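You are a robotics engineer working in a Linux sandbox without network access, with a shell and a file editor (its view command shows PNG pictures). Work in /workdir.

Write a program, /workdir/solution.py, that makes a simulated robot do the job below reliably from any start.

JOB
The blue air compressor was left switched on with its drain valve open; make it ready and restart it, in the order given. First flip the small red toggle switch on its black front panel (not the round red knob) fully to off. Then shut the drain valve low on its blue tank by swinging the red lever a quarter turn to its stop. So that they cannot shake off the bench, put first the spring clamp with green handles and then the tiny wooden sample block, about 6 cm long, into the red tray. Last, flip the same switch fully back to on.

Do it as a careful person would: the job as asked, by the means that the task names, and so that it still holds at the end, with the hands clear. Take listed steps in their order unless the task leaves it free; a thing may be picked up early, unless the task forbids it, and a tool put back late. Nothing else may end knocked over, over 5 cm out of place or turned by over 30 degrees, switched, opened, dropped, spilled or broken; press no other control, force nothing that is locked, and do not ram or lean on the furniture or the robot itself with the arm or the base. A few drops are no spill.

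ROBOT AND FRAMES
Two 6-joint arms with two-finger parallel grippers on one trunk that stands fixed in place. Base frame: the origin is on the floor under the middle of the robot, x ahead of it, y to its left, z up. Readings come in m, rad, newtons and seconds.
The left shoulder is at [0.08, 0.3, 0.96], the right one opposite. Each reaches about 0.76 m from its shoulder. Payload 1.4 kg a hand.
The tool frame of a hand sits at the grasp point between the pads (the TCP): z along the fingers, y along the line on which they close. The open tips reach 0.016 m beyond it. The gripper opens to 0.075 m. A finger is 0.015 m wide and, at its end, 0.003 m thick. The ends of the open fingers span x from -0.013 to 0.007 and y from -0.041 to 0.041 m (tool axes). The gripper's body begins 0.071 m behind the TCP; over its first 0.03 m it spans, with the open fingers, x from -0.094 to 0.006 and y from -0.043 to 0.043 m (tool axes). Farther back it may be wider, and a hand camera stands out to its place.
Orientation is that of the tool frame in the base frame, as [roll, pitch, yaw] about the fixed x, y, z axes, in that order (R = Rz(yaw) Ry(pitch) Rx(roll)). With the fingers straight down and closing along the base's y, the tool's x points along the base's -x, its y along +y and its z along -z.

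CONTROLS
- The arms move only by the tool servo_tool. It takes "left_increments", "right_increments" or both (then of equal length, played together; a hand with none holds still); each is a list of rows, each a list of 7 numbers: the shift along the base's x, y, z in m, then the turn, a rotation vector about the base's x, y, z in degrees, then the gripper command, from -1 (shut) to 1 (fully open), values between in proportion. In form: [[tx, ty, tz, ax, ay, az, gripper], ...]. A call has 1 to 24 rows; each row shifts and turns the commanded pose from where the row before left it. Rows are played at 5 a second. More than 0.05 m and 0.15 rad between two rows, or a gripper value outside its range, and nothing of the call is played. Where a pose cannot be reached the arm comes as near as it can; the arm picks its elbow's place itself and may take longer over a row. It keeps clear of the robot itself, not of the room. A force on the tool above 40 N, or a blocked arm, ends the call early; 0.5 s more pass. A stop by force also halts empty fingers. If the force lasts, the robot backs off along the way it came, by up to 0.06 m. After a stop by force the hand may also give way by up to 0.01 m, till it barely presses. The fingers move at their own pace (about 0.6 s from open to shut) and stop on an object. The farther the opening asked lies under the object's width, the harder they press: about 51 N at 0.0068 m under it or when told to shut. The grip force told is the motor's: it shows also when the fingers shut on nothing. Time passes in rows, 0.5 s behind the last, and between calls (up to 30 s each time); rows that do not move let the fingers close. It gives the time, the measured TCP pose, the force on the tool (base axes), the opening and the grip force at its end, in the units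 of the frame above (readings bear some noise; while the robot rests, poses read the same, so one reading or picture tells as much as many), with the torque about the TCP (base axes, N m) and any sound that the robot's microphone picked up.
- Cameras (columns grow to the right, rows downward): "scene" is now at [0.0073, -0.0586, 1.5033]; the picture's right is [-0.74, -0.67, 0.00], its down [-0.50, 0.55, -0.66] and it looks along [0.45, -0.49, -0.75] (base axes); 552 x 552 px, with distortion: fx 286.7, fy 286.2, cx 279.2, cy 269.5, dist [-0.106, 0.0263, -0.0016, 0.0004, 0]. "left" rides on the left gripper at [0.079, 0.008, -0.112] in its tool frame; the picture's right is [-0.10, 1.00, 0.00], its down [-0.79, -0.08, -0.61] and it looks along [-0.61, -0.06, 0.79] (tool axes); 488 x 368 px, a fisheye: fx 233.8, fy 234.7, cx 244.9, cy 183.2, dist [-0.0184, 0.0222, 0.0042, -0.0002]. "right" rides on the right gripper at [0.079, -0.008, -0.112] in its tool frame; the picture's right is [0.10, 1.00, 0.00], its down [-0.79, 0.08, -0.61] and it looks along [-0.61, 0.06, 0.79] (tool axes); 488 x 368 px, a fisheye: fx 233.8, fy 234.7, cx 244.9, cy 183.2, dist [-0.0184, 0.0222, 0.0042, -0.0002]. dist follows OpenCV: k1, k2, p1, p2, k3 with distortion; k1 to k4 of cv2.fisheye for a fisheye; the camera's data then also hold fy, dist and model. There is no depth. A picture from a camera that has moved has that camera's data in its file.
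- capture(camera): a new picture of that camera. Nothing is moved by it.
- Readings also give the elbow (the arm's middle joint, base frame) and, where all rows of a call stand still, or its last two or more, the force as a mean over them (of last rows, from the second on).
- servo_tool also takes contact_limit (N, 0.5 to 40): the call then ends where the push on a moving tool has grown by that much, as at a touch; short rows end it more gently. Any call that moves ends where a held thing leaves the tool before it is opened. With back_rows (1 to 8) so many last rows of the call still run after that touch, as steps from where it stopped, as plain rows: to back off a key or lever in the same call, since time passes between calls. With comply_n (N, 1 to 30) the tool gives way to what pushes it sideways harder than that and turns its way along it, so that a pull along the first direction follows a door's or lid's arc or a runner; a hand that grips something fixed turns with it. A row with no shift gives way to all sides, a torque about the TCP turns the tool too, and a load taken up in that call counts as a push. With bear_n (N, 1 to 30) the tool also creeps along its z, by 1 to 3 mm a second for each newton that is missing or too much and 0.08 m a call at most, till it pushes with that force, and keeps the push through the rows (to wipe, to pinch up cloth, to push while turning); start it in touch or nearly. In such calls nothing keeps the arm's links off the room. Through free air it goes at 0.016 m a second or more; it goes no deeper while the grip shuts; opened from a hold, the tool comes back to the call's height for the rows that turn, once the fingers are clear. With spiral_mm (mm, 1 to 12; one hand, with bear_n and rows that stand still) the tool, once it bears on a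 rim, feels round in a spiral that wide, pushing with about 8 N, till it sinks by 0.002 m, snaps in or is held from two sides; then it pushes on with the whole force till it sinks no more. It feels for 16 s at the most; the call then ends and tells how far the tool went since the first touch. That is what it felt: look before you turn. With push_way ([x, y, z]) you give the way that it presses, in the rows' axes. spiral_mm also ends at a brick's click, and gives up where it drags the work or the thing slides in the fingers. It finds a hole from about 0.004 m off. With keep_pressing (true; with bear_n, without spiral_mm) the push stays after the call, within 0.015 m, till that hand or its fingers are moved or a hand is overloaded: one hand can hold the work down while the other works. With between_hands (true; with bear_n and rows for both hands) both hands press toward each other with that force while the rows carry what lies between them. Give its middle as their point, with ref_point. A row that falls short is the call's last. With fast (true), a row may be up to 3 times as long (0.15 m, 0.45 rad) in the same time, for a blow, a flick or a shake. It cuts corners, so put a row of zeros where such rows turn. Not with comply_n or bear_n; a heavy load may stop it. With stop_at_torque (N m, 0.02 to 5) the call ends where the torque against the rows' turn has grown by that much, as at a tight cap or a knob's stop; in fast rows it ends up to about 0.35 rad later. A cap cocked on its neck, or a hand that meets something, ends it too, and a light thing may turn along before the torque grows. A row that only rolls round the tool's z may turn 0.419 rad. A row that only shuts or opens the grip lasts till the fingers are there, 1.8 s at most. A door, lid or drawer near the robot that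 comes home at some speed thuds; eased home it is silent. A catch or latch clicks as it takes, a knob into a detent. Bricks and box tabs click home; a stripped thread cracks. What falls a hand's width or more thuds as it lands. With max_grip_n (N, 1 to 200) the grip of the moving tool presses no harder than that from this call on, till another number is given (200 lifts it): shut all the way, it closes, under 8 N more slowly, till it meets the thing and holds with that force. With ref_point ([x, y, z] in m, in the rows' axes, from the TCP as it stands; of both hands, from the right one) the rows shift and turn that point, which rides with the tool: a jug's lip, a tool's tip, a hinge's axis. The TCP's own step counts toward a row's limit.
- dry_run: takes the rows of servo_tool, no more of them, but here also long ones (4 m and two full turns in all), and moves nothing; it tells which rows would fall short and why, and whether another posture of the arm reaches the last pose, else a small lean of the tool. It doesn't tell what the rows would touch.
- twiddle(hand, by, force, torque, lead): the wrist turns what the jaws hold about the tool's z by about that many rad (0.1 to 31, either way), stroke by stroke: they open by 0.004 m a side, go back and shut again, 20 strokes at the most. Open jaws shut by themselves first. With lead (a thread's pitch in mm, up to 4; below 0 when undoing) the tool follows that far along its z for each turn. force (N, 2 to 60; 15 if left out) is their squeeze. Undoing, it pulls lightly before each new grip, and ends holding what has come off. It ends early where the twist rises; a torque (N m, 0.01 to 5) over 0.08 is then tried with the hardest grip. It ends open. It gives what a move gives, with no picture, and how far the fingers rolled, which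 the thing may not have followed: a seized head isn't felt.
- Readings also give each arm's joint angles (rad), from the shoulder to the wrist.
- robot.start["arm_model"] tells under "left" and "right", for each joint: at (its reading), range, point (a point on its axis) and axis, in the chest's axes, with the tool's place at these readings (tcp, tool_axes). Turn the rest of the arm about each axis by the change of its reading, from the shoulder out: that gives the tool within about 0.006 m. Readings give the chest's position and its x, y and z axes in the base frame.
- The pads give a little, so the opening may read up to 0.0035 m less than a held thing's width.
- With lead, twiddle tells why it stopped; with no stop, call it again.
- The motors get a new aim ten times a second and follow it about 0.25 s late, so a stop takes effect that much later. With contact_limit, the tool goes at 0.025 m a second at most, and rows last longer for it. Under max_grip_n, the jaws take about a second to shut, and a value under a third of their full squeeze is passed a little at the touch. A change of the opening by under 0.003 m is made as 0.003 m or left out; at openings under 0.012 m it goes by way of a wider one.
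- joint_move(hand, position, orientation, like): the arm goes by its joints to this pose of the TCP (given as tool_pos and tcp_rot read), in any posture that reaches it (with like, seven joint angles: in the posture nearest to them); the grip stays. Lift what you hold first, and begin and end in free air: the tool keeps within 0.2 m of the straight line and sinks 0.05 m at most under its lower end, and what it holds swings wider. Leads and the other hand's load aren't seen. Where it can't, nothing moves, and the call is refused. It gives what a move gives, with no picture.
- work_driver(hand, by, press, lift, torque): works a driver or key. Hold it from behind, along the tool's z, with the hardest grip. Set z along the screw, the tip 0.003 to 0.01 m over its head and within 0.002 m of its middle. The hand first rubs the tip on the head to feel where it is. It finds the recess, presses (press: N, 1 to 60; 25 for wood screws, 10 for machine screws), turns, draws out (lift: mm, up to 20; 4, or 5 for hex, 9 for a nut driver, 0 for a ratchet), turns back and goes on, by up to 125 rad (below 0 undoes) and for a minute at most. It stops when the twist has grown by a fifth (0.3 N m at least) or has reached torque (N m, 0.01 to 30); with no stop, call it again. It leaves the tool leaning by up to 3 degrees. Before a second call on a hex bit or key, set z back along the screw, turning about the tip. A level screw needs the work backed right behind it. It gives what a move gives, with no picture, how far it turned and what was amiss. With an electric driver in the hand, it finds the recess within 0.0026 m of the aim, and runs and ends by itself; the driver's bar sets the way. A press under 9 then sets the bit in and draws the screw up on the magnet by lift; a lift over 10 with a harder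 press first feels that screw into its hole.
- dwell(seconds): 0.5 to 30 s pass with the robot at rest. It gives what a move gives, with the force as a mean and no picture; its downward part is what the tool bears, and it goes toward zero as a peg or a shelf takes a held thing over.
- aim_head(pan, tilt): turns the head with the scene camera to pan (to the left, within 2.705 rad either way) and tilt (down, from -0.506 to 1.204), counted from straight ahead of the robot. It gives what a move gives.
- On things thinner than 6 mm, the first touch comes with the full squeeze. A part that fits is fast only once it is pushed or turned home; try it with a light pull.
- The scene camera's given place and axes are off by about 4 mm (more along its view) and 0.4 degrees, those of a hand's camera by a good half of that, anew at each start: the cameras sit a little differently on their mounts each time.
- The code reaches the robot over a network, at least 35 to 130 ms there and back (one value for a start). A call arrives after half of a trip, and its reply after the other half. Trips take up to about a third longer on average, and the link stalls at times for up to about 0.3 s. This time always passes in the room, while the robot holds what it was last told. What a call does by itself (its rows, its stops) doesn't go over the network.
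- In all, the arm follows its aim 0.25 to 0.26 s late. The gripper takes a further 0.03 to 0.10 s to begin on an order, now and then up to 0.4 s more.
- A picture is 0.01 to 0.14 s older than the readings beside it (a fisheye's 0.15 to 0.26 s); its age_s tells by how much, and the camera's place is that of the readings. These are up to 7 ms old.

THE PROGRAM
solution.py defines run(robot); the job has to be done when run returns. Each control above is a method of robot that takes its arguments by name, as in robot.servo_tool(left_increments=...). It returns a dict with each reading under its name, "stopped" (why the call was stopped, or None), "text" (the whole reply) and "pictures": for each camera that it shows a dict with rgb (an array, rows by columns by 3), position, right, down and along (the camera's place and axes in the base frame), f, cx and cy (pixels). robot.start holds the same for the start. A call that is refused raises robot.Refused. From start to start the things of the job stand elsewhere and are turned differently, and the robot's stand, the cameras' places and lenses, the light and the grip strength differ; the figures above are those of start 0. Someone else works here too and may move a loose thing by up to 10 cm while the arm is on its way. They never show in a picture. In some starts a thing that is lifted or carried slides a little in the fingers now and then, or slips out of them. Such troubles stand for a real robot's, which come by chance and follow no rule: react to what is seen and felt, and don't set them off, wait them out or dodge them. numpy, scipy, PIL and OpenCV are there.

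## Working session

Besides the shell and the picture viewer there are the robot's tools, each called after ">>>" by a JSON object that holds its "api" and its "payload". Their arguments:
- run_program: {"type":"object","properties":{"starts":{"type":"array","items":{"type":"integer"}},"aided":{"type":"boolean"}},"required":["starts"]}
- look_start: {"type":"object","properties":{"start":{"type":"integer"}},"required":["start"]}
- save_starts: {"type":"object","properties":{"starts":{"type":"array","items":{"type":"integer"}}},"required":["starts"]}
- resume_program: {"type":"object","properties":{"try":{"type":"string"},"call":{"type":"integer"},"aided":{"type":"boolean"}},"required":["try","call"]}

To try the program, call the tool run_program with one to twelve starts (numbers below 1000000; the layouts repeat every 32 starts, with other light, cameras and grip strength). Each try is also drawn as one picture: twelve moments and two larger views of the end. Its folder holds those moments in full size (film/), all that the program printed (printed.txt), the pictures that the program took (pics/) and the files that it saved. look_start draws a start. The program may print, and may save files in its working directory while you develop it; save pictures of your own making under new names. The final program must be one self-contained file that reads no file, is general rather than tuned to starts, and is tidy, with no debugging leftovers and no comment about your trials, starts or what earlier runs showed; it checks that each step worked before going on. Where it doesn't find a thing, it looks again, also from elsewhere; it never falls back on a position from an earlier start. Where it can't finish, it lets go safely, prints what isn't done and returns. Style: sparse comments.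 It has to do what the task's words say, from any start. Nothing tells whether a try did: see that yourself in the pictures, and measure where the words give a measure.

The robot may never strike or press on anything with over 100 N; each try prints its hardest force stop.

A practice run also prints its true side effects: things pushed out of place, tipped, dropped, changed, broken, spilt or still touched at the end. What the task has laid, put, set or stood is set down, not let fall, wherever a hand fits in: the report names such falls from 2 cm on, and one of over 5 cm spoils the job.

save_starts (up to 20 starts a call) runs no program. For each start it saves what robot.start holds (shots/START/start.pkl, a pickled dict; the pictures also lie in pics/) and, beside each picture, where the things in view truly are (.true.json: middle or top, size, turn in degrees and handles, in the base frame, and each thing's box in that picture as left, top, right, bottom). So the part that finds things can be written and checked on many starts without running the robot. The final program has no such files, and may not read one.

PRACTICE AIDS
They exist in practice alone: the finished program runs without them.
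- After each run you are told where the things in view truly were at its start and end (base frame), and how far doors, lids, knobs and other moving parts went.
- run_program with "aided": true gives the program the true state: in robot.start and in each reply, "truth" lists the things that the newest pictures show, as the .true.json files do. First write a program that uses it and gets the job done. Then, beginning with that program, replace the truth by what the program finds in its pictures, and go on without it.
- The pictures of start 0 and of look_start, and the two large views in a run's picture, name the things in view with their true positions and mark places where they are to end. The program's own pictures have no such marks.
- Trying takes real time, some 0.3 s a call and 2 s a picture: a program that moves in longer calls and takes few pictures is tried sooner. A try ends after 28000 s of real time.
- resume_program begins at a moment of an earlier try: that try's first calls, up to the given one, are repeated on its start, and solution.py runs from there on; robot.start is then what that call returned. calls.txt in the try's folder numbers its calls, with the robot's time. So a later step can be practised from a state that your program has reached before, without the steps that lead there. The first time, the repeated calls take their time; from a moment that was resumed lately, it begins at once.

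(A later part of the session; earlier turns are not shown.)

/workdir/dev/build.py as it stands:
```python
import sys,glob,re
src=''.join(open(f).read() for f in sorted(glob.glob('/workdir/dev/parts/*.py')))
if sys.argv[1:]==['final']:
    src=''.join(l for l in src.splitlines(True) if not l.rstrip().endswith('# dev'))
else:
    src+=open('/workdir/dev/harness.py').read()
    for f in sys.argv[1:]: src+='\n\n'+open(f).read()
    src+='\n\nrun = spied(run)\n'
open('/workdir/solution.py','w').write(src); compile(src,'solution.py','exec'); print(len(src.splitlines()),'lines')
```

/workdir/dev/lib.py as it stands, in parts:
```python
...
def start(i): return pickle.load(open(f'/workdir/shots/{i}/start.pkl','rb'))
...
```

```bash
cd /workdir; ls runs/033_start1017 runs/033_start1017/film; cat runs/033_start1017/printed.txt; head -30 runs/033_start1017/calls.txt; cat dev/harness.py
```

```text
runs/033_start1017:
calls.txt
film
film.png
pics
printed.txt
solution.py

runs/033_start1017/film:
00_0s.png
01_39s.png
02_73s.png
03_110s.png
04_166s.png
05_253s.png
06_321s.png
07_406s.png
08_560s.png
09_616s.png
10_728s.png
11_846s.png
Done: switch off
Done: drain valve shut
Trying again: the left arm was stopped on its way
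Trying again: the left arm was stopped on its way
Trying again: the left arm was stopped on its way
Trying again: the left arm was stopped on its way
Trying again: the left arm was stopped on its way
Trying again: the left arm was stopped on its way
Trying again: the left arm was stopped on its way
Trying again: the left arm was stopped on its way
Trying again: the left arm was stopped on its way
Trying again: the left arm was stopped on its way
Trying again: the left arm was stopped on its way
Trying again: the left arm was stopped on its way
Trouble: the clamp did not get into the tray
Trying again: the left arm was stopped on its way
Trying again: the left arm was stopped on its way
Trying again: the left arm was stopped on its way
Trying again: the left arm was stopped on its way
Trying again: the left arm was stopped on its way
Trying again: the left arm was stopped on its way
Trying again: the left arm was stopped on its way
Trying again: the left arm was stopped on its way
Trying again: the left arm was stopped on its way
Trying again: the left arm was stopped on its way
Trying again: the left arm was stopped on its way
Trying again: the left arm was stopped on its way
Trying again: the left arm was stopped on its way
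Trying again: the left arm was stopped on its way
Trouble: the clamp did not get into the tray
Done: clamp into the tray
Done: block into the tray
Done: switch on
1 3.5 s servo_tool
2 6.6 s servo_tool
3 10.2 s servo_tool
4 13.6 s servo_tool
5 14.7 s aim_head
6 15.7 s dwell
7 15.8 s capture
8 18.9 s servo_tool
9 20.1 s aim_head
10 21.2 s dwell
11 21.3 s capture
12 39.5 s servo_tool
13 40.5 s dwell
14 40.6 s capture
15 41.9 s servo_tool
16 42.9 s dwell
17 43.0 s capture
18 44.3 s servo_tool
19 45.2 s servo_tool
20 47.4 s servo_tool
21 48.4 s servo_tool
22 49.4 s servo_tool
23 50.4 s servo_tool
24 51.3 s servo_tool
25 52.5 s servo_tool
26 53.4 s servo_tool
27 54.4 s servo_tool
28 55.5 s servo_tool
29 56.9 s servo_tool
30 57.9 s servo_tool


import pickle, time
np.set_printoptions(precision=3, suppress=True, linewidth=170)
VERBOSE = 1
LIMIT = [420]
STATE = {'truth': {}, 't': 0.0, 'n': 0, 'pic': 0, 'log': []}


def trace(*a, level=1):
    line = '[%3d %5.1f] ' % (STATE['n'], STATE['t']) + ' '.join(str(x) for x in a)
    with open('trace.txt', 'a') as f:
        f.write(line + '\n')
    if level <= VERBOSE - 1:
        print(line)


def true_poses(T):
    o = {}
    if 'tank drain valve' in T:
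        v = T['tank drain valve']; yaw = np.arctan2(-v['axis'][1], -v['axis'][0]); o['compressor'] = np.r_[np.array(v['pivot'][:2]) + rot(2, yaw)[:2, :2] @ [0.005, 0.06], yaw]
    for k, n in (('tray', 'reject tray'), ('block', 'oak sample'), ('timber', 'newel block')):
        if n in T: o[k] = np.r_[T[n]['centre'][:2], T[n]['yaw'] * DEG]
    if 'spring clamp' in T:
        t = T['spring clamp']; y = t['yaw'] * DEG; o['clamp'] = np.r_[np.array(t['centre'][:2]) - rot(2, y)[:2, :2] @ [-0.0129, 0.0218], y]
    return o


def versus(name, pose):
    T = true_poses(STATE['truth'])
    if name not in T or pose is None: return np.round(pose, 3) if pose is not None else ''
    d = pose - T[name]
    return 'off %.0f %.0f %.0f' % (d[0] * 1000, d[1] * 1000, wrap(d[2], 2 * np.pi if name == 'clamp' else np.pi) / DEG)


def now(name):
    return STATE['truth'].get(name, {}).get('now')


def snap(view, shapes, tag):
    im = view.rgb[:, :, ::-1].copy()
    im[view.hidden > 0] = (im[view.hidden > 0] * 0.8 + [30, 0, 30]).astype(np.uint8)
    for sh in shapes:
        o = Outline(view, sh, 3); uv, n = o.drawn(sh, view.project)
        for p in uv[::2]:
            if np.abs(p).max() < 2000: cv2.circle(im, tuple((p * 16).astype(int)), 10, (0, 255, 255), -1, cv2.LINE_AA, 4)
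    cv2.imwrite('fit_%03d_%s.jpg' % (STATE['n'], tag), im, [cv2.IMWRITE_JPEG_QUALITY, 92])


class Spy:
    def __init__(self, robot):
        self._r, self.start, self.Refused = robot, robot.start, robot.Refused
        self._see(robot.start)

    def _see(self, r):
        for t in r.get('truth') or []: STATE['truth'][t['name']] = t
        STATE['t'] = r.get('t', STATE['t'])

    def __getattr__(self, name):
        f = getattr(self._r, name)
        def call(**kw):
            if STATE['n'] > LIMIT[0]: raise SystemExit('dev call limit')
            r = f(**kw); STATE['n'] += 1; self._see(r)
            extra = {k: v for k, v in r.items() if not (k.startswith(('left', 'right', 'chest', 'head')) or k in ('t', 'text', 'truth', 'pictures', 'stopped', 'stops so far'))}
            if extra or r.get('stopped'): trace('   !', name, extra, r.get('stopped'), level=2)
            if name == 'capture': STATE['pic'] = r
            if name == 'dwell': STATE['dwell'] = r
            STATE['log'].append((name, {k: v for k, v in kw.items()}, {k: v for k, v in r.items() if k != 'pictures'}))
            return r
        return call


def spied(run):
    def go(robot):
        try:
            run(Spy(robot))
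        finally:
            pickle.dump(STATE['log'], open('log.pkl', 'wb'))
    return go


_look_down = World.look_down


def _recorded(self, arm, forms, near, *a):
    state = dict(poses=dict(self.poses), side=arm.side, error=arm.error.copy(), load=list(arm.load), name=forms[0].name, near=near.copy(), edge=self.edge, angles=self.angles.copy(), forms={k: (v.level() is CLAMP_ON_EDGE, v.tip) for k, v in self.forms.items()}, camera=(arm.camera.p, arm.camera.R))
    out = _look_down(self, arm, forms, near, *a)
    state.update(pic={'pictures': STATE['pic']['pictures']}, dwell={k: v for k, v in STATE['dwell'].items() if k != 'pictures'}, true=true_poses(STATE['truth']), clamp=STATE['truth'].get('spring clamp'))
    pickle.dump(state, open('look_%03d.pkl' % STATE['n'], 'wb'))
    return out


World.look_down = _recorded
```

```bash
cd /workdir; awk '{printf "%s:%s:%s  ", $1,$2,substr($4,1,5)} NR%8==0{print ""}' runs/033_start1017/calls.txt; python dev/build.py; cp solution.py dev/dev_v28.py
```

```text
1:3.5:servo  2:6.6:servo  3:10.2:servo  4:13.6:servo  5:14.7:aim_h  6:15.7:dwell  7:15.8:captu  8:18.9:servo  
9:20.1:aim_h  10:21.2:dwell  11:21.3:captu  12:39.5:servo  13:40.5:dwell  14:40.6:captu  15:41.9:servo  16:42.9:dwell  
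17:43.0:captu  18:44.3:servo  19:45.2:servo  20:47.4:servo  21:48.4:servo  22:49.4:servo  23:50.4:servo  24:51.3:servo  
25:52.5:servo  26:53.4:servo  27:54.4:servo  28:55.5:servo  29:56.9:servo  30:57.9:servo  31:60.1:servo  32:61.5:servo  
33:62.5:dwell  34:62.6:captu  35:67.2:servo  36:68.3:dwell  37:68.3:captu  38:69.6:servo  39:70.5:servo  40:71.6:dwell  
41:71.7:captu  42:73.0:servo  43:74.0:servo  44:76.2:servo  45:77.1:servo  46:78.6:servo  47:79.6:servo  48:80.6:servo  
49:81.6:servo  50:82.5:servo  51:83.5:servo  52:84.5:servo  53:85.5:servo  54:86.5:servo  55:87.2:servo  56:88.2:servo  
57:90.4:servo  58:92.6:servo  59:93.6:dwell  60:93.7:captu  61:97.7:servo  62:98.8:dwell  63:98.8:captu  64:100.1:servo  
65:101.1:dwell  66:101.2:captu  67:102.5:servo  68:103.5:servo  69:105.5:servo  70:106.5:servo  71:107.7:servo  72:108.6:servo  
73:109.6:servo  74:110.6:servo  75:111.6:servo  76:112.5:servo  77:113.6:servo  78:114.6:servo  79:115.6:servo  80:118.0:servo  
81:119.8:servo  82:120.9:dwell  83:121.0:captu  84:125.0:servo  85:128.4:servo  86:129.5:aim_h  87:130.5:dwell  88:130.6:captu  
89:148.3:servo  90:149.4:dwell  91:149.4:captu  92:152.3:servo  93:153.4:dwell  94:153.4:captu  95:155.9:servo  96:157.0:servo  
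97:158.0:servo  98:159.0:servo  99:160.1:servo  100:161.3:servo  101:162.1:servo  102:163.6:servo  103:165.6:servo  104:170.3:servo  
105:171.9:servo  106:172.9:servo  107:174.1:servo  108:175.0:servo  109:176.8:servo  110:178.0:servo  111:179.1:dwell  112:179.1:captu  
113:196.0:servo  114:199.4:servo  115:204.6:servo  116:205.7:dwell  117:205.8:captu  118:208.7:servo  119:209.8:dwell  120:209.9:captu  
121:225.8:servo  122:229.0:servo  123:233.3:servo  124:234.3:dwell  125:234.4:captu  126:238.7:servo  127:239.6:servo  128:246.5:joint  
129:248.8:servo  130:249.9:dwell  131:250.0:captu  132:252.7:servo  133:253.5:servo  134:259.9:joint  135:262.5:servo  136:263.5:dwell  
137:263.6:captu  138:267.2:servo  139:268.2:servo  140:269.2:servo  141:270.2:servo  142:271.2:servo  143:277.7:joint  144:279.0:servo  
145:280.1:dwell  146:280.1:captu  147:283.8:servo  148:284.8:servo  149:291.2:joint  150:293.7:servo  151:294.7:dwell  152:294.8:captu  
153:297.5:servo  154:298.3:servo  155:304.6:joint  156:306.9:servo  157:308.0:dwell  158:308.1:captu  159:310.8:servo  160:311.8:servo  
161:317.9:joint  162:320.2:servo  163:321.3:dwell  164:321.3:captu  165:324.1:servo  166:325.1:servo  167:325.9:servo  168:331.9:joint  
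169:333.3:servo  170:334.4:dwell  171:334.5:captu  172:338.0:servo  173:339.0:servo  174:344.9:joint  175:347.1:servo  176:348.3:servo  
177:354.2:joint  178:355.2:servo  179:356.3:dwell  180:356.4:captu  181:359.9:servo  182:361.0:servo  183:367.4:joint  184:369.7:servo  
185:370.7:servo  186:376.9:joint  187:378.0:servo  188:379.1:dwell  189:379.2:captu  190:381.9:servo  191:382.9:servo  192:383.7:joint  
193:389.3:servo  194:390.3:aim_h  195:391.4:dwell  196:391.5:captu  197:394.0:aim_h  198:395.1:dwell  199:395.2:captu  200:404.7:aim_h  
201:405.8:dwell  202:405.9:captu  203:423.0:servo  204:424.1:dwell  205:424.2:captu  206:426.8:servo  207:427.8:servo  208:434.1:joint  
209:436.6:servo  210:437.7:dwell  211:437.8:captu  212:441.2:servo  213:442.2:servo  214:448.4:joint  215:450.9:servo  216:451.7:servo  
217:457.8:joint  218:459.0:servo  219:459.8:servo  220:466.0:joint  221:467.1:servo  222:468.2:dwell  223:468.2:captu  224:471.0:servo  
225:471.8:servo  226:477.8:joint  227:480.3:servo  228:481.3:servo  229:488.1:joint  230:489.4:servo  231:490.4:dwell  232:490.5:captu  
233:494.3:servo  234:495.0:servo  235:501.2:joint  236:503.7:servo  237:504.7:servo  238:510.7:joint  239:512.0:servo  240:512.8:servo  
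241:518.8:joint  242:520.1:servo  243:521.0:servo  244:526.9:joint  245:528.0:servo  246:529.1:dwell  247:529.2:captu  248:531.9:servo  
249:532.6:servo  250:538.4:joint  251:540.7:servo  252:541.9:servo  253:547.9:joint  254:549.0:servo  255:550.0:dwell  256:550.1:captu  
257:552.9:servo  258:553.9:servo  259:560.1:joint  260:562.6:servo  261:563.7:servo  262:564.5:joint  263:569.0:servo  264:570.1:aim_h  
265:571.2:dwell  266:571.2:captu  267:573.8:aim_h  268:574.9:dwell  269:574.9:captu  270:583.8:aim_h  271:584.9:dwell  272:585.0:captu  
273:602.4:servo  274:605.5:servo  275:606.6:dwell  276:606.7:captu  277:613.2:servo  278:614.2:servo  279:615.2:servo  280:616.4:servo  
281:617.4:servo  282:618.4:dwell  283:618.5:captu  284:624.9:servo  285:625.8:servo  286:627.0:servo  287:628.0:servo  288:628.9:servo  
289:630.5:servo  290:632.5:servo  291:635.5:servo  292:636.5:servo  293:638.1:servo  294:639.1:servo  295:640.1:servo  296:641.0:servo  
297:642.4:servo  298:643.4:servo  299:645.2:servo  300:646.4:servo  301:647.4:dwell  302:647.5:captu  303:662.4:servo  304:665.6:servo  
305:671.0:servo  306:672.1:dwell  307:672.1:captu  308:675.2:servo  309:676.3:dwell  310:676.3:captu  311:678.9:servo  312:680.1:servo  
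313:681.3:servo  314:682.2:servo  315:683.4:servo  316:684.4:servo  317:685.4:servo  318:686.2:servo  319:687.6:servo  320:689.6:servo  
321:696.5:servo  322:697.5:dwell  323:697.6:captu  324:704.7:servo  325:705.7:servo  326:706.6:servo  327:707.6:servo  328:708.7:servo  
329:710.3:servo  330:711.3:servo  331:712.2:servo  332:713.6:servo  333:715.4:servo  334:717.5:servo  335:718.9:servo  336:720.0:dwell  
337:720.0:captu  338:726.2:servo  339:727.3:aim_h  340:728.3:dwell  341:728.4:captu  342:763.0:servo  343:764.0:dwell  344:764.1:captu  
345:765.7:servo  346:766.8:dwell  347:766.8:captu  348:769.2:servo  349:770.2:dwell  350:770.3:captu  351:772.5:servo  352:773.6:dwell  
353:773.7:captu  354:775.6:servo  355:776.6:servo  356:777.5:servo  357:778.5:servo  358:779.5:servo  359:780.7:servo  360:781.6:servo  
361:782.4:servo  362:783.9:servo  363:786.1:servo  364:788.7:servo  365:789.8:dwell  366:789.9:captu  367:791.1:dwell  368:791.2:captu  
369:792.9:servo  370:794.7:servo  371:795.7:servo  372:797.1:servo  373:798.0:servo  374:799.8:servo  375:801.2:servo  376:802.2:dwell  
377:802.3:captu  378:808.0:servo  379:811.4:servo  380:814.4:servo  381:815.4:dwell  382:815.5:captu  383:817.0:servo  384:818.0:servo  
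385:819.0:servo  386:820.1:dwell  387:820.1:captu  388:821.6:servo  389:822.6:servo  390:824.8:servo  391:825.8:servo  392:826.9:servo  
393:827.9:servo  394:828.9:servo  395:829.9:servo  396:830.6:servo  397:831.6:servo  398:832.8:servo  399:834.0:servo  400:835.0:servo  
401:837.1:servo  402:838.5:servo  403:839.6:dwell  404:839.6:captu  405:843.3:servo  406:846.3:servo  1749 lines
```

View /workdir/runs/033_start1017/film.png

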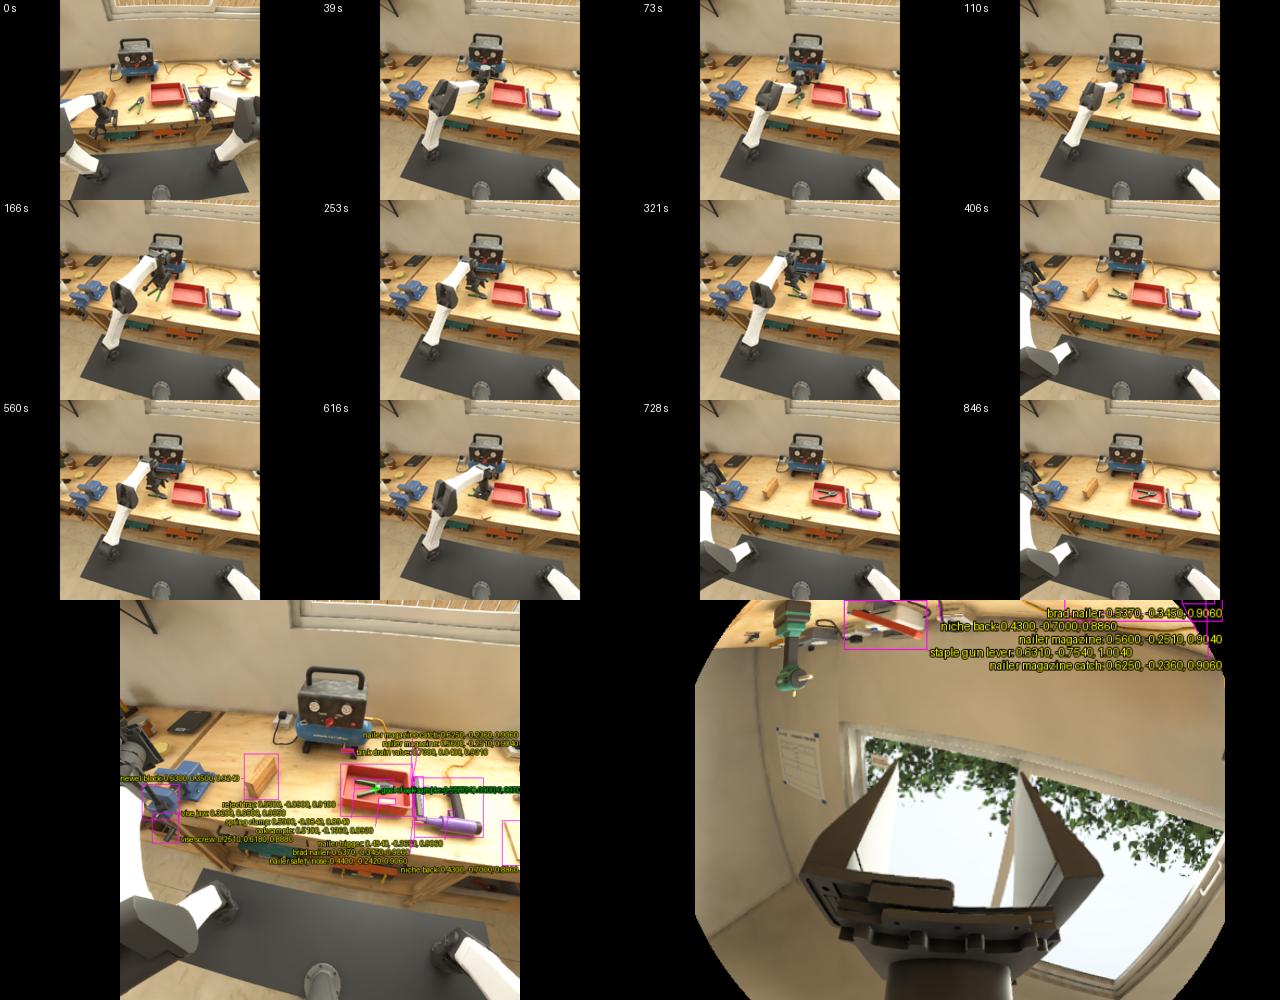

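View /workdir/runs/033_start1019/film.png

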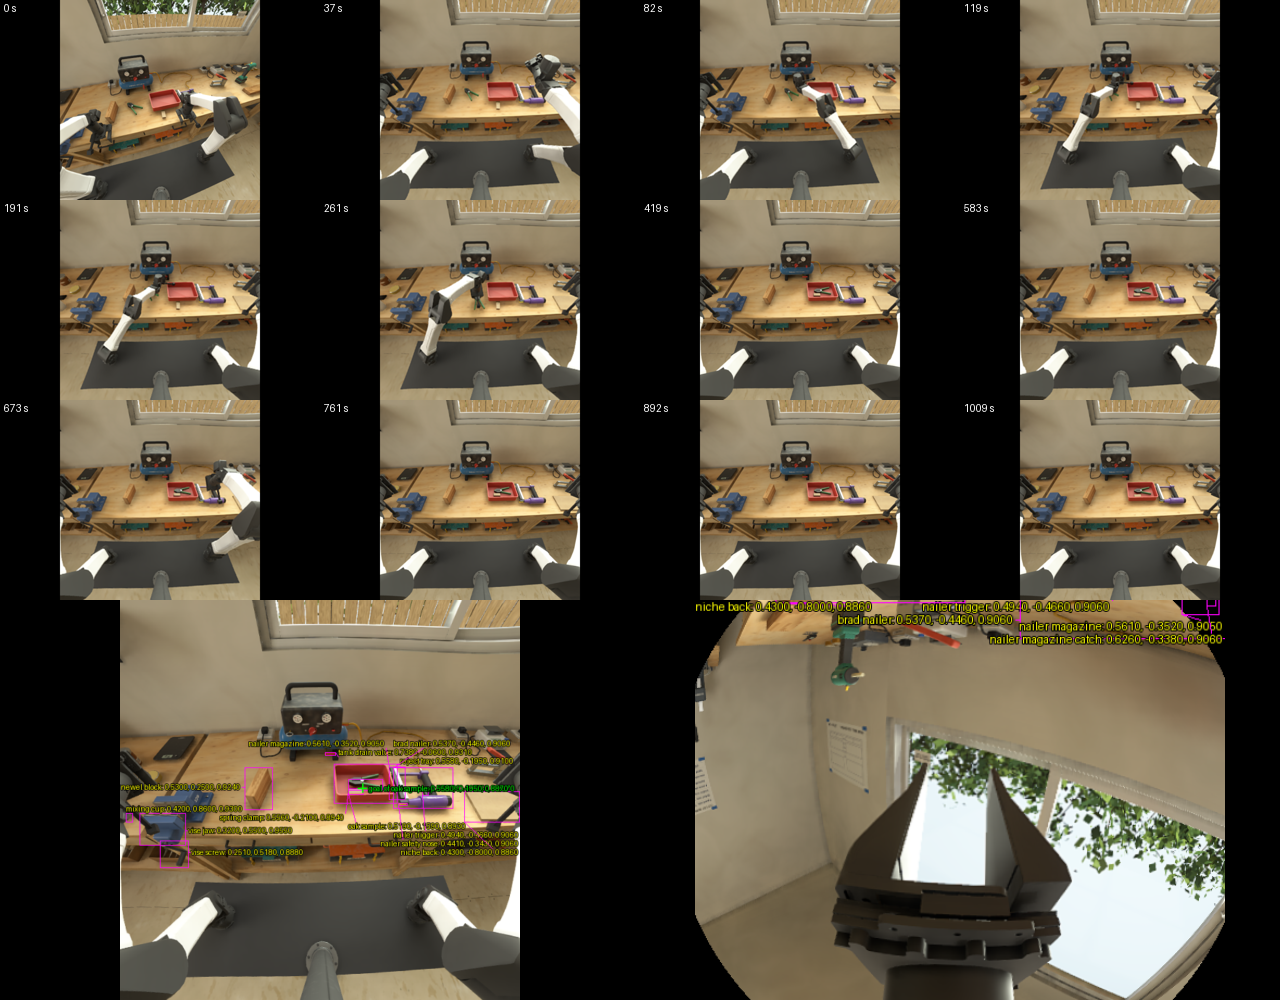

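```bash
cd /workdir; sed -i 's/LIMIT = \[420\]/LIMIT = [460]/' dev/harness.py; python dev/build.py
```

```text
1749 lines
```

>>> {"api": "run_program", "payload": {"starts": [1017,1019], "aided": true}}

```text
start 1017: the program ran to its end; ended at 415 s after 230 calls; force stops 0; side effects: none; picture: runs/034_start1017/film.png
truly, at the start (base frame, m): compressor switch middle [0.731, 0.03, 1.064], turned to 24.0 degrees (shut -24.0, open 24.0); tank drain valve middle [0.737, 0.06, 0.951], turned to 90.0 degrees (shut 0.0, open 90.0); spring clamp middle [0.499, 0.142, 0.89], turned -26.0 degrees; reject tray middle [0.558, -0.095, 0.91], turned 90.0 degrees; oak sample middle [0.356, 0.04, 0.889], turned 118.0 degrees; nailer safety nose middle [0.44, -0.242, 0.906], slid to -0.0 (shut 0.0, open 0.006); brad nailer middle [0.537, -0.345, 0.906], turned 90.0 degrees; newel block middle [0.53, 0.35, 0.924], turned -10.0 degrees; nailer magazine middle [0.56, -0.251, 0.904], slid to 0.0 (shut 0.0, open 0.11); spring clamp handle middle [0.489, 0.103, 0.89], turned to -0.0 degrees (shut 0.0, open 38.0); pulls drawer middle [0.564, -0.173, 0.761], slid to 0.0 (shut 0.0, open 0.328); hinges drawer middle [0.564, 0.443, 0.761], slid to 0.0 (shut 0.0, open 0.328); nailer magazine catch middle [0.625, -0.236, 0.906], turned to -0.0 degrees (shut 0.0, open 14.0); niche back middle [0.43, -0.7, 0.886], turned -93.0 degrees
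truly, at the end (base frame, m): compressor switch middle [0.731, 0.03, 1.064], turned to 24.0 degrees (shut -24.0, open 24.0); tank drain valve middle [0.737, 0.041, 0.931], turned to -0.0 degrees (shut 0.0, open 90.0); spring clamp middle [0.598, -0.084, 0.894], turned -76.0 degrees; reject tray middle [0.558, -0.095, 0.91], turned 90.0 degrees; oak sample middle [0.511, -0.138, 0.893], turned 90.0 degrees; vise jaw middle [0.32, 0.65, 0.955], slid to 0.0493 (shut 0.0, open 0.1); nailer trigger middle [0.494, -0.365, 0.906], slid to -0.0 (shut 0.0, open 0.006); vise screw middle [0.251, 0.618, 0.888], turned to 3547.5 degrees (shut 0.0, open 7200.0); brad nailer middle [0.537, -0.345, 0.906], turned 90.0 degrees; nailer safety nose middle [0.44, -0.242, 0.906], slid to -0.0 (shut 0.0, open 0.006); newel block middle [0.53, 0.35, 0.924], turned -10.0 degrees; niche back middle [0.43, -0.7, 0.886], turned -93.0 degrees; nailer magazine middle [0.56, -0.251, 0.904], slid to 0.0 (shut 0.0, open 0.11); staple gun lever middle [0.631, -0.754, 1.004], turned to -0.0 degrees (shut 0.0, open 24.0); nailer magazine catch middle [0.625, -0.236, 0.906], turned to -0.0 degrees (shut 0.0, open 14.0)
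truly, parts that move: compressor switch turns from -24 (shut) to 24 (open) degrees: 24 at the start, -24 to 24 on the way, 24 at the end; tank drain valve turns from 0 (shut) to 90 (open) degrees: 90 at the start, -0 to 90 on the way, -0 at the end; nailer safety nose slides from 0 (shut) to 6 (open) mm: -0 at the start, -0 to -0 on the way, -0 at the end; nailer magazine slides from 0 (shut) to 110 (open) mm: 0 at the start, 0 to 0 on the way, 0 at the end; spring clamp handle turns from 0 (shut) to 38 (open) degrees: -0 at the start, -0 to -0 on the way, -0 at the end; pulls drawer slides from 0 (shut) to 328 (open) mm: 0 at the start, 0 to 0 on the way, 0 at the end; hinges drawer slides from 0 (shut) to 328 (open) mm: 0 at the start, 0 to 0 on the way, 0 at the end; nailer magazine catch turns from 0 (shut) to 14 (open) degrees: -0 at the start, -0 to -0 on the way, -0 at the end
Done: switch off
Done: drain valve shut
Done: clamp into the tray
Done: block into the tray
Done: switch on

start 1019: the program ran to its end; ended at 445 s after 264 calls; force stops 0; side effects: none; picture: runs/034_start1019/film.png
truly, at the start (base frame, m): compressor switch middle [0.731, -0.07, 1.064], turned to 24.0 degrees (shut -24.0, open 24.0); tank drain valve middle [0.737, -0.04, 0.951], turned to 90.0 degrees (shut 0.0, open 90.0); spring clamp middle [0.547, 0.1, 0.89], turned 41.0 degrees; reject tray middle [0.558, -0.195, 0.91], turned 90.0 degrees; oak sample middle [0.419, -0.149, 0.889], turned 173.0 degrees; vise screw middle [0.251, 0.518, 0.888], turned to 3547.5 degrees (shut 0.0, open 7200.0); newel block middle [0.53, 0.25, 0.924], turned -10.0 degrees; brad nailer middle [0.537, -0.445, 0.906], turned 90.0 degrees; nailer magazine middle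 [0.56, -0.351, 0.904], slid to 0.0 (shut 0.0, open 0.11); vise jaw middle [0.32, 0.55, 0.955], slid to 0.0493 (shut 0.0, open 0.1); pulls drawer middle [0.564, -0.273, 0.761], slid to 0.0 (shut 0.0, open 0.328); hinges drawer middle [0.564, 0.343, 0.761], slid to 0.0 (shut 0.0, open 0.328); spring clamp handle middle [0.58, 0.076, 0.89], turned to -0.0 degrees (shut 0.0, open 38.0)
truly, at the end (base frame, m): tank drain valve middle [0.738, -0.06, 0.931], turned to -0.0 degrees (shut 0.0, open 90.0); spring clamp middle [0.557, -0.211, 0.894], turned 91.0 degrees; reject tray middle [0.558, -0.195, 0.91], turned 90.0 degrees; oak sample middle [0.518, -0.181, 0.893], turned 91.0 degrees; vise jaw middle [0.32, 0.55, 0.955], slid to 0.0493 (shut 0.0, open 0.1); vise screw middle [0.251, 0.518, 0.888], turned to 3547.5 degrees (shut 0.0, open 7200.0); nailer trigger middle [0.494, -0.465, 0.906], slid to -0.0 (shut 0.0, open 0.006); brad nailer middle [0.537, -0.445, 0.906], turned 90.0 degrees; nailer safety nose middle [0.44, -0.342, 0.906], slid to -0.0 (shut 0.0, open 0.006); nailer magazine middle [0.56, -0.351, 0.904], slid to 0.0 (shut 0.0, open 0.11); newel block middle [0.53, 0.25, 0.924], turned -10.0 degrees; niche back middle [0.43, -0.8, 0.886], turned -93.0 degrees; mixing cup middle [0.42, 0.86, 0.93], turned -90.0 degrees
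truly, parts that move: compressor switch turns from -24 (shut) to 24 (open) degrees: 24 at the start, -24 to 24 on the way, 24 at the end; tank drain valve turns from 0 (shut) to 90 (open) degrees: 90 at the start, -0 to 90 on the way, -0 at the end; vise screw turns from 0 (shut) to 7200 (open) degrees: 3547.5 at the start, 3547.5 to 3547.5 on the way, 3547.5 at the end; nailer magazine slides from 0 (shut) to 110 (open) mm: 0 at the start, 0 to 0 on the way, 0 at the end; vise jaw slides from 0 (shut) to 100 (open) mm: 49.3 at the start, 49.3 to 49.3 on the way, 49.3 at the end; pulls drawer slides from 0 (shut) to 328 (open) mm: 0 at the start, 0 to 0 on the way, 0 at the end; hinges drawer slides from 0 (shut) to 328 (open) mm: 0 at the start, 0 to 0 on the way, 0 at the end; spring clamp handle turns from 0 (shut) to 38 (open) degrees: -0 at the start, -0 to -0 on the way, -0 at the end
Done: switch off
Done: drain valve shut
Done: clamp into the tray
Done: block into the tray
Done: switch on
```

```bash
cd /workdir; cat > solution.py <<'E'
def run(robot):
    for k, v in robot.start.items():
        if k not in ('pictures', 'truth', 'arm_model') and not k.startswith(('right', 'chest', 'head')):
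            print(k, ':', v)
E
awk '{printf "%s:%s:%s  ", $1,$2,substr($4,1,5)} NR%10==0{print ""}' runs/033_start1019/calls.txt | sed -n '14,46p'; cat runs/033_start1019/printed.txt
```

```text
131:194.3:servo  132:195.3:servo  133:196.3:servo  134:197.4:servo  135:198.4:servo  136:199.4:servo  137:200.5:servo  138:201.5:servo  139:204.1:servo  140:205.2:servo  
141:206.3:dwell  142:206.4:captu  143:210.8:servo  144:214.6:servo  145:215.7:aim_h  146:216.8:dwell  147:216.9:captu  148:234.8:servo  149:235.9:dwell  150:236.0:captu  
151:238.6:servo  152:239.7:dwell  153:239.8:captu  154:241.5:servo  155:242.5:servo  156:243.5:servo  157:244.8:servo  158:245.8:servo  159:246.8:servo  160:247.8:servo  
161:248.9:servo  162:250.1:servo  163:250.9:servo  164:252.5:servo  165:254.3:servo  166:257.5:servo  167:258.5:servo  168:260.4:servo  169:261.4:servo  170:262.4:servo  
171:263.4:servo  172:264.7:servo  173:266.3:servo  174:267.3:servo  175:269.2:servo  176:271.4:servo  177:272.5:dwell  178:272.7:captu  179:287.2:servo  180:292.1:servo  
181:293.2:dwell  182:293.3:captu  183:295.8:servo  184:296.8:servo  185:298.0:servo  186:299.0:servo  187:300.1:dwell  188:300.2:captu  189:306.1:servo  190:307.1:servo  
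191:308.2:servo  192:309.2:servo  193:310.2:servo  194:311.5:servo  195:312.5:servo  196:313.3:servo  197:314.9:servo  198:316.8:servo  199:323.9:servo  200:325.0:dwell  
201:325.1:captu  202:330.0:servo  203:331.1:servo  204:332.1:servo  205:334.0:servo  206:335.1:servo  207:336.1:servo  208:337.1:servo  209:338.4:servo  210:339.4:servo  
211:341.1:servo  212:342.3:servo  213:343.4:dwell  214:343.5:captu  215:352.5:servo  216:353.6:aim_h  217:354.7:dwell  218:354.9:captu  219:389.9:servo  220:391.0:dwell  
221:391.1:captu  222:392.8:servo  223:393.9:dwell  224:394.0:captu  225:395.3:servo  226:396.5:servo  227:397.6:servo  228:398.6:servo  229:399.8:servo  230:400.7:servo  
231:402.2:servo  232:404.1:servo  233:407.7:servo  234:408.8:dwell  235:408.9:captu  236:410.2:dwell  237:410.3:captu  238:412.5:servo  239:413.3:joint  240:416.9:servo  
241:418.1:aim_h  242:419.2:dwell  243:419.3:captu  244:454.5:servo  245:455.7:dwell  246:455.8:captu  247:458.6:servo  248:459.7:dwell  249:459.9:captu  250:468.2:servo  
251:469.3:aim_h  252:470.4:dwell  253:470.6:captu  254:503.8:servo  255:506.8:servo  256:507.9:dwell  257:508.1:captu  258:516.4:servo  259:517.5:aim_h  260:518.6:dwell  
261:518.8:captu  262:552.2:servo  263:553.4:dwell  264:553.5:captu  265:557.3:servo  266:558.4:dwell  267:558.6:captu  268:562.2:servo  269:563.3:dwell  270:563.5:captu  
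271:567.0:servo  272:568.1:dwell  273:568.3:captu  274:571.1:servo  275:572.2:servo  276:573.3:servo  277:574.3:servo  278:575.4:servo  279:576.8:servo  280:577.7:servo  
281:579.1:servo  282:582.9:servo  283:584.0:aim_h  284:585.1:dwell  285:585.2:captu  286:619.1:servo  287:620.2:dwell  288:620.3:captu  289:626.9:servo  290:628.0:dwell  
291:628.2:captu  292:636.6:servo  293:637.8:aim_h  294:638.9:dwell  295:639.0:captu  296:672.6:servo  297:673.8:dwell  298:673.9:captu  299:677.4:servo  300:678.4:servo  
301:679.5:dwell  302:679.6:captu  303:683.5:servo  304:684.6:dwell  305:684.8:captu  306:688.1:servo  307:689.4:servo  308:690.5:dwell  309:690.6:captu  310:693.6:servo  
311:694.6:servo  312:695.7:servo  313:696.9:servo  314:697.7:servo  315:699.4:servo  316:703.2:servo  317:704.3:aim_h  318:705.4:dwell  319:705.6:captu  320:739.2:servo  
321:740.4:dwell  322:740.5:captu  323:744.1:servo  324:745.1:servo  325:746.3:dwell  326:746.4:captu  327:749.4:servo  328:750.5:servo  329:751.6:servo  330:752.8:servo  
331:753.7:servo  332:755.2:servo  333:759.1:servo  334:760.2:aim_h  335:761.4:dwell  336:761.5:captu  337:795.1:servo  338:796.3:dwell  339:796.4:captu  340:799.8:servo  
341:800.8:servo  342:801.9:servo  343:802.9:servo  344:804.0:dwell  345:804.1:captu  346:808.0:servo  347:809.1:dwell  348:809.3:captu  349:812.7:servo  350:813.7:servo  
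351:814.8:dwell  352:815.0:captu  353:818.0:servo  354:819.2:servo  355:820.5:servo  356:821.5:servo  357:822.6:servo  358:824.1:servo  359:824.9:servo  360:826.4:servo  
361:830.1:servo  362:831.3:aim_h  363:832.4:dwell  364:832.5:captu  365:866.2:servo  366:867.4:dwell  367:867.5:captu  368:874.2:servo  369:875.3:servo  370:876.4:servo  
371:877.5:dwell  372:877.6:captu  373:880.7:servo  374:881.8:servo  375:883.0:servo  376:883.8:servo  377:885.3:servo  378:889.0:servo  379:890.2:aim_h  380:891.4:dwell  
381:891.5:captu  382:926.1:servo  383:927.2:dwell  384:927.4:captu  385:935.9:servo  386:937.0:dwell  387:937.1:captu  388:939.2:servo  389:940.3:servo  390:941.4:servo  
391:942.5:dwell  392:942.7:captu  393:944.0:servo  394:945.0:servo  395:946.1:servo  396:947.1:servo  397:948.1:servo  398:949.4:servo  399:950.5:servo  400:951.3:servo  
401:952.8:servo  402:954.7:servo  403:956.2:servo  404:957.3:dwell  405:957.4:captu  406:958.7:dwell  407:958.9:captu  408:961.4:servo  409:963.0:servo  410:964.1:servo  
411:965.1:servo  412:966.5:servo  413:967.6:servo  414:969.2:servo  415:970.4:servo  416:971.6:dwell  417:971.7:captu  418:977.6:servo  419:978.8:dwell  420:978.9:captu  
421:980.2:servo  422:981.3:dwell  423:981.5:captu  424:982.8:servo  425:983.8:servo  426:985.8:servo  427:986.9:servo  428:987.9:servo  429:989.1:servo  430:990.1:servo  
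431:991.3:servo  432:992.2:servo  433:993.6:servo  434:994.6:servo  435:996.0:servo  436:997.0:servo  437:999.2:servo  438:1000.7:servo  439:1001.8:dwell  440:1001.9:captu  
441:1005.6:servo  442:1008.6:servo  Done: switch off
Done: drain valve shut
Done: clamp into the tray
Trying again: the right arm was stopped on its way
Trying again: the block is out of reach
Done: block into the tray
Done: switch on
```

>>> {"api": "resume_program", "payload": {"try": "033_start1017", "call": 127, "aided": true}}

```text
start 1017: the program ran to its end; ended at 240 s after 0 calls; force stops 0; side effects: none; picture: runs/035_start1017/film.png
truly, at the start (base frame, m): compressor switch middle [0.731, 0.03, 1.064], turned to 24.0 degrees (shut -24.0, open 24.0); tank drain valve middle [0.737, 0.06, 0.951], turned to 90.0 degrees (shut 0.0, open 90.0); spring clamp middle [0.499, 0.142, 0.89], turned -26.0 degrees; reject tray middle [0.558, -0.095, 0.91], turned 90.0 degrees; oak sample middle [0.356, 0.04, 0.889], turned 118.0 degrees; nailer safety nose middle [0.44, -0.242, 0.906], slid to -0.0 (shut 0.0, open 0.006); brad nailer middle [0.537, -0.345, 0.906], turned 90.0 degrees; newel block middle [0.53, 0.35, 0.924], turned -10.0 degrees; nailer magazine middle [0.56, -0.251, 0.904], slid to 0.0 (shut 0.0, open 0.11); spring clamp handle middle [0.489, 0.103, 0.89], turned to -0.0 degrees (shut 0.0, open 38.0); pulls drawer middle [0.564, -0.173, 0.761], slid to 0.0 (shut 0.0, open 0.328); hinges drawer middle [0.564, 0.443, 0.761], slid to 0.0 (shut 0.0, open 0.328); nailer magazine catch middle [0.625, -0.236, 0.906], turned to -0.0 degrees (shut 0.0, open 14.0); niche back middle [0.43, -0.7, 0.886], turned -93.0 degrees
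truly, at the end (base frame, m): compressor switch middle [0.732, 0.029, 1.052], turned to -24.0 degrees (shut -24.0, open 24.0); tank drain valve middle [0.738, 0.04, 0.931], turned to -0.0 degrees (shut 0.0, open 90.0); spring clamp middle [0.554, 0.125, 0.89], turned -106.0 degrees; reject tray middle [0.558, -0.095, 0.91], turned 90.0 degrees; oak sample middle [0.356, 0.04, 0.889], turned 118.0 degrees; spring clamp handle middle [0.513, 0.127, 0.89], turned to -0.0 degrees (shut 0.0, open 38.0); air regulator knob middle [0.736, 0.119, 1.058], turned to 45.0 degrees (shut -90.0, open 90.0); newel block middle [0.53, 0.35, 0.924], turned -10.0 degrees; air compressor middle [0.827, 0.12, 1.057], turned -90.0 degrees; nailer trigger middle [0.494, -0.365, 0.906], slid to -0.0 (shut 0.0, open 0.006); brad nailer middle [0.537, -0.345, 0.906], turned 90.0 degrees; pulls drawer middle [0.564, -0.173, 0.761], slid to 0.0 (shut 0.0, open 0.328); nailer magazine catch middle [0.625, -0.236, 0.906], turned to -0.0 degrees (shut 0.0, open 14.0); nailer safety nose middle [0.44, -0.242, 0.906], slid to -0.0 (shut 0.0, open 0.006); nailer magazine middle [0.56, -0.251, 0.904], slid to 0.0 (shut 0.0, open 0.11); niche back middle [0.43, -0.7, 0.886], turned -93.0 degrees
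truly, parts that move: compressor switch turns from -24 (shut) to 24 (open) degrees: 24 at the start, -24 to 24 on the way, -24 at the end; tank drain valve turns from 0 (shut) to 90 (open) degrees: 90 at the start, -0 to 90 on the way, -0 at the end; nailer safety nose slides from 0 (shut) to 6 (open) mm: -0 at the start, -0 to -0 on the way, -0 at the end; nailer magazine slides from 0 (shut) to 110 (open) mm: 0 at the start, 0 to 0 on the way, 0 at the end; spring clamp handle turns from 0 (shut) to 38 (open) degrees: -0 at the start, -0 to -0 on the way, -0 at the end; pulls drawer slides from 0 (shut) to 328 (open) mm: 0 at the start, 0 to 0 on the way, 0 at the end; hinges drawer slides from 0 (shut) to 328 (open) mm: 0 at the start, 0 to 0 on the way, 0 at the end; nailer magazine catch turns from 0 (shut) to 14 (open) degrees: -0 at the start, -0 to -0 on the way, -0 at the end
stopped : None
text : t: 239.6
left_tool_pos: [0.5566, 0.0952, 0.9449]
left_tcp_rot: [-2.897, -0.213, -1.956]
left_ft_force: [-15.4, 2.9, -4.4]
left_torque: [-0.03, -0.26, 0.03]
left_width: 0.0687
left_gripper_force: 0.1
left_joint angles: [0.237, 1.004, 0.0, 0.553, 1.37, 1.33, 1.475]
left_elbow: [0.2959, 0.243, 1.102]
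right_tool_pos: [0.3787, -0.4647, 1.1869]
right_tcp_rot: [-2.997, 1.393, 2.829]
right_ft_force: [0.3, 0.6, 1.6]
right_torque: [0.0, 0.06, 0.03]
right_width: 0.069
right_gripper_force: 0.0
right_joint angles: [-0.485, -0.51, 0.0, 1.99, 0.267, 1.545, -0.031]
right_elbow: [-0.036, -0.249, 1.19]
left joints allow a turn about the tool's z of: [0.175, -0.524]
chest position: [0.0001, -0.0001, 0.96]
chest axes: [[1.0, 0.0, 0.0], [0.0, 1.0, 0.0], [0.0, 0.0, 1.0]]
head pan, tilt: [0.19, 0.901]
t : 239.6
left_tool_pos : [0.5566, 0.0952, 0.9449]
left_tcp_rot : [-2.897, -0.213, -1.956]
left_ft_force : [-15.4, 2.9, -4.4]
left_torque : [-0.03, -0.26, 0.03]
left_width : 0.0687
left_gripper_force : 0.1
left_joint angles : [0.237, 1.004, 0.0, 0.553, 1.37, 1.33, 1.475]
left_elbow : [0.2959, 0.243, 1.102]
left joints allow a turn about the tool's z of : [0.175, -0.524]
```

>>> {"api": "resume_program", "payload": {"try": "033_start1017", "call": 126, "aided": true}}

```text
start 1017: the program ran to its end; ended at 239 s after 0 calls; force stops 0; side effects: none; picture: runs/036_start1017/film.png
truly, at the start (base frame, m): compressor switch middle [0.731, 0.03, 1.064], turned to 24.0 degrees (shut -24.0, open 24.0); tank drain valve middle [0.737, 0.06, 0.951], turned to 90.0 degrees (shut 0.0, open 90.0); spring clamp middle [0.499, 0.142, 0.89], turned -26.0 degrees; reject tray middle [0.558, -0.095, 0.91], turned 90.0 degrees; oak sample middle [0.356, 0.04, 0.889], turned 118.0 degrees; nailer safety nose middle [0.44, -0.242, 0.906], slid to -0.0 (shut 0.0, open 0.006); brad nailer middle [0.537, -0.345, 0.906], turned 90.0 degrees; newel block middle [0.53, 0.35, 0.924], turned -10.0 degrees; nailer magazine middle [0.56, -0.251, 0.904], slid to 0.0 (shut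 0.0, open 0.11); spring clamp handle middle [0.489, 0.103, 0.89], turned to -0.0 degrees (shut 0.0, open 38.0); pulls drawer middle [0.564, -0.173, 0.761], slid to 0.0 (shut 0.0, open 0.328); hinges drawer middle [0.564, 0.443, 0.761], slid to 0.0 (shut 0.0, open 0.328); nailer magazine catch middle [0.625, -0.236, 0.906], turned to -0.0 degrees (shut 0.0, open 14.0); niche back middle [0.43, -0.7, 0.886], turned -93.0 degrees
truly, at the end (base frame, m): compressor switch middle [0.732, 0.029, 1.052], turned to -24.0 degrees (shut -24.0, open 24.0); tank drain valve middle [0.738, 0.04, 0.931], turned to -0.0 degrees (shut 0.0, open 90.0); spring clamp middle [0.554, 0.125, 0.89], turned -106.0 degrees; reject tray middle [0.558, -0.095, 0.91], turned 90.0 degrees; oak sample middle [0.356, 0.04, 0.889], turned 118.0 degrees; spring clamp handle middle [0.513, 0.127, 0.89], turned to -0.0 degrees (shut 0.0, open 38.0); air regulator knob middle [0.736, 0.119, 1.058], turned to 45.0 degrees (shut -90.0, open 90.0); newel block middle [0.53, 0.35, 0.924], turned -10.0 degrees; air compressor middle [0.827, 0.12, 1.057], turned -90.0 degrees; nailer trigger middle [0.494, -0.365, 0.906], slid to -0.0 (shut 0.0, open 0.006); brad nailer middle [0.537, -0.345, 0.906], turned 90.0 degrees; pulls drawer middle [0.564, -0.173, 0.761], slid to 0.0 (shut 0.0, open 0.328); nailer magazine catch middle [0.625, -0.236, 0.906], turned to -0.0 degrees (shut 0.0, open 14.0); nailer safety nose middle [0.44, -0.242, 0.906], slid to -0.0 (shut 0.0, open 0.006); nailer magazine middle [0.56, -0.251, 0.904], slid to 0.0 (shut 0.0, open 0.11); niche back middle [0.43, -0.7, 0.886], turned -93.0 degrees
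truly, parts that move: compressor switch turns from -24 (shut) to 24 (open) degrees: 24 at the start, -24 to 24 on the way, -24 at the end; tank drain valve turns from 0 (shut) to 90 (open) degrees: 90 at the start, -0 to 90 on the way, -0 at the end; nailer safety nose slides from 0 (shut) to 6 (open) mm: -0 at the start, -0 to -0 on the way, -0 at the end; nailer magazine slides from 0 (shut) to 110 (open) mm: 0 at the start, 0 to 0 on the way, 0 at the end; spring clamp handle turns from 0 (shut) to 38 (open) degrees: -0 at the start, -0 to -0 on the way, -0 at the end; pulls drawer slides from 0 (shut) to 328 (open) mm: 0 at the start, 0 to 0 on the way, 0 at the end; hinges drawer slides from 0 (shut) to 328 (open) mm: 0 at the start, 0 to 0 on the way, 0 at the end; nailer magazine catch turns from 0 (shut) to 14 (open) degrees: -0 at the start, -0 to -0 on the way, -0 at the end
stopped : None
text : t: 238.7
left_tool_pos: [0.5501, 0.0943, 0.9421]
left_tcp_rot: [-2.927, -0.22, -1.951]
left_ft_force: [8.1, -1.5, -1.0]
left_torque: [-0.25, -0.84, -0.06]
left_width: 0.0687
left_gripper_force: 0.1
left_joint angles: [0.241, 1.002, 0.0, 0.56, 1.391, 1.328, 1.478]
left_elbow: [0.2949, 0.242, 1.102]
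right_tool_pos: [0.3787, -0.4647, 1.1869]
right_tcp_rot: [-2.997, 1.393, 2.829]
right_ft_force: [0.4, 0.7, 1.7]
right_torque: [0.0, 0.06, 0.03]
right_width: 0.069
right_gripper_force: 0.0
right_joint angles: [-0.485, -0.51, 0.0, 1.99, 0.267, 1.545, -0.031]
right_elbow: [-0.036, -0.249, 1.19]
left joints allow a turn about the tool's z of: [0.0, -0.524]
chest position: [0.0001, -0.0001, 0.96]
chest axes: [[1.0, 0.0, 0.0], [0.0, 1.0, 0.0], [0.0, 0.0, 1.0]]
head pan, tilt: [0.19, 0.901]
t : 238.7
left_tool_pos : [0.5501, 0.0943, 0.9421]
left_tcp_rot : [-2.927, -0.22, -1.951]
left_ft_force : [8.1, -1.5, -1.0]
left_torque : [-0.25, -0.84, -0.06]
left_width : 0.0687
left_gripper_force : 0.1
left_joint angles : [0.241, 1.002, 0.0, 0.56, 1.391, 1.328, 1.478]
left_elbow : [0.2949, 0.242, 1.102]
left joints allow a turn about the tool's z of : [0.0, -0.524]
```

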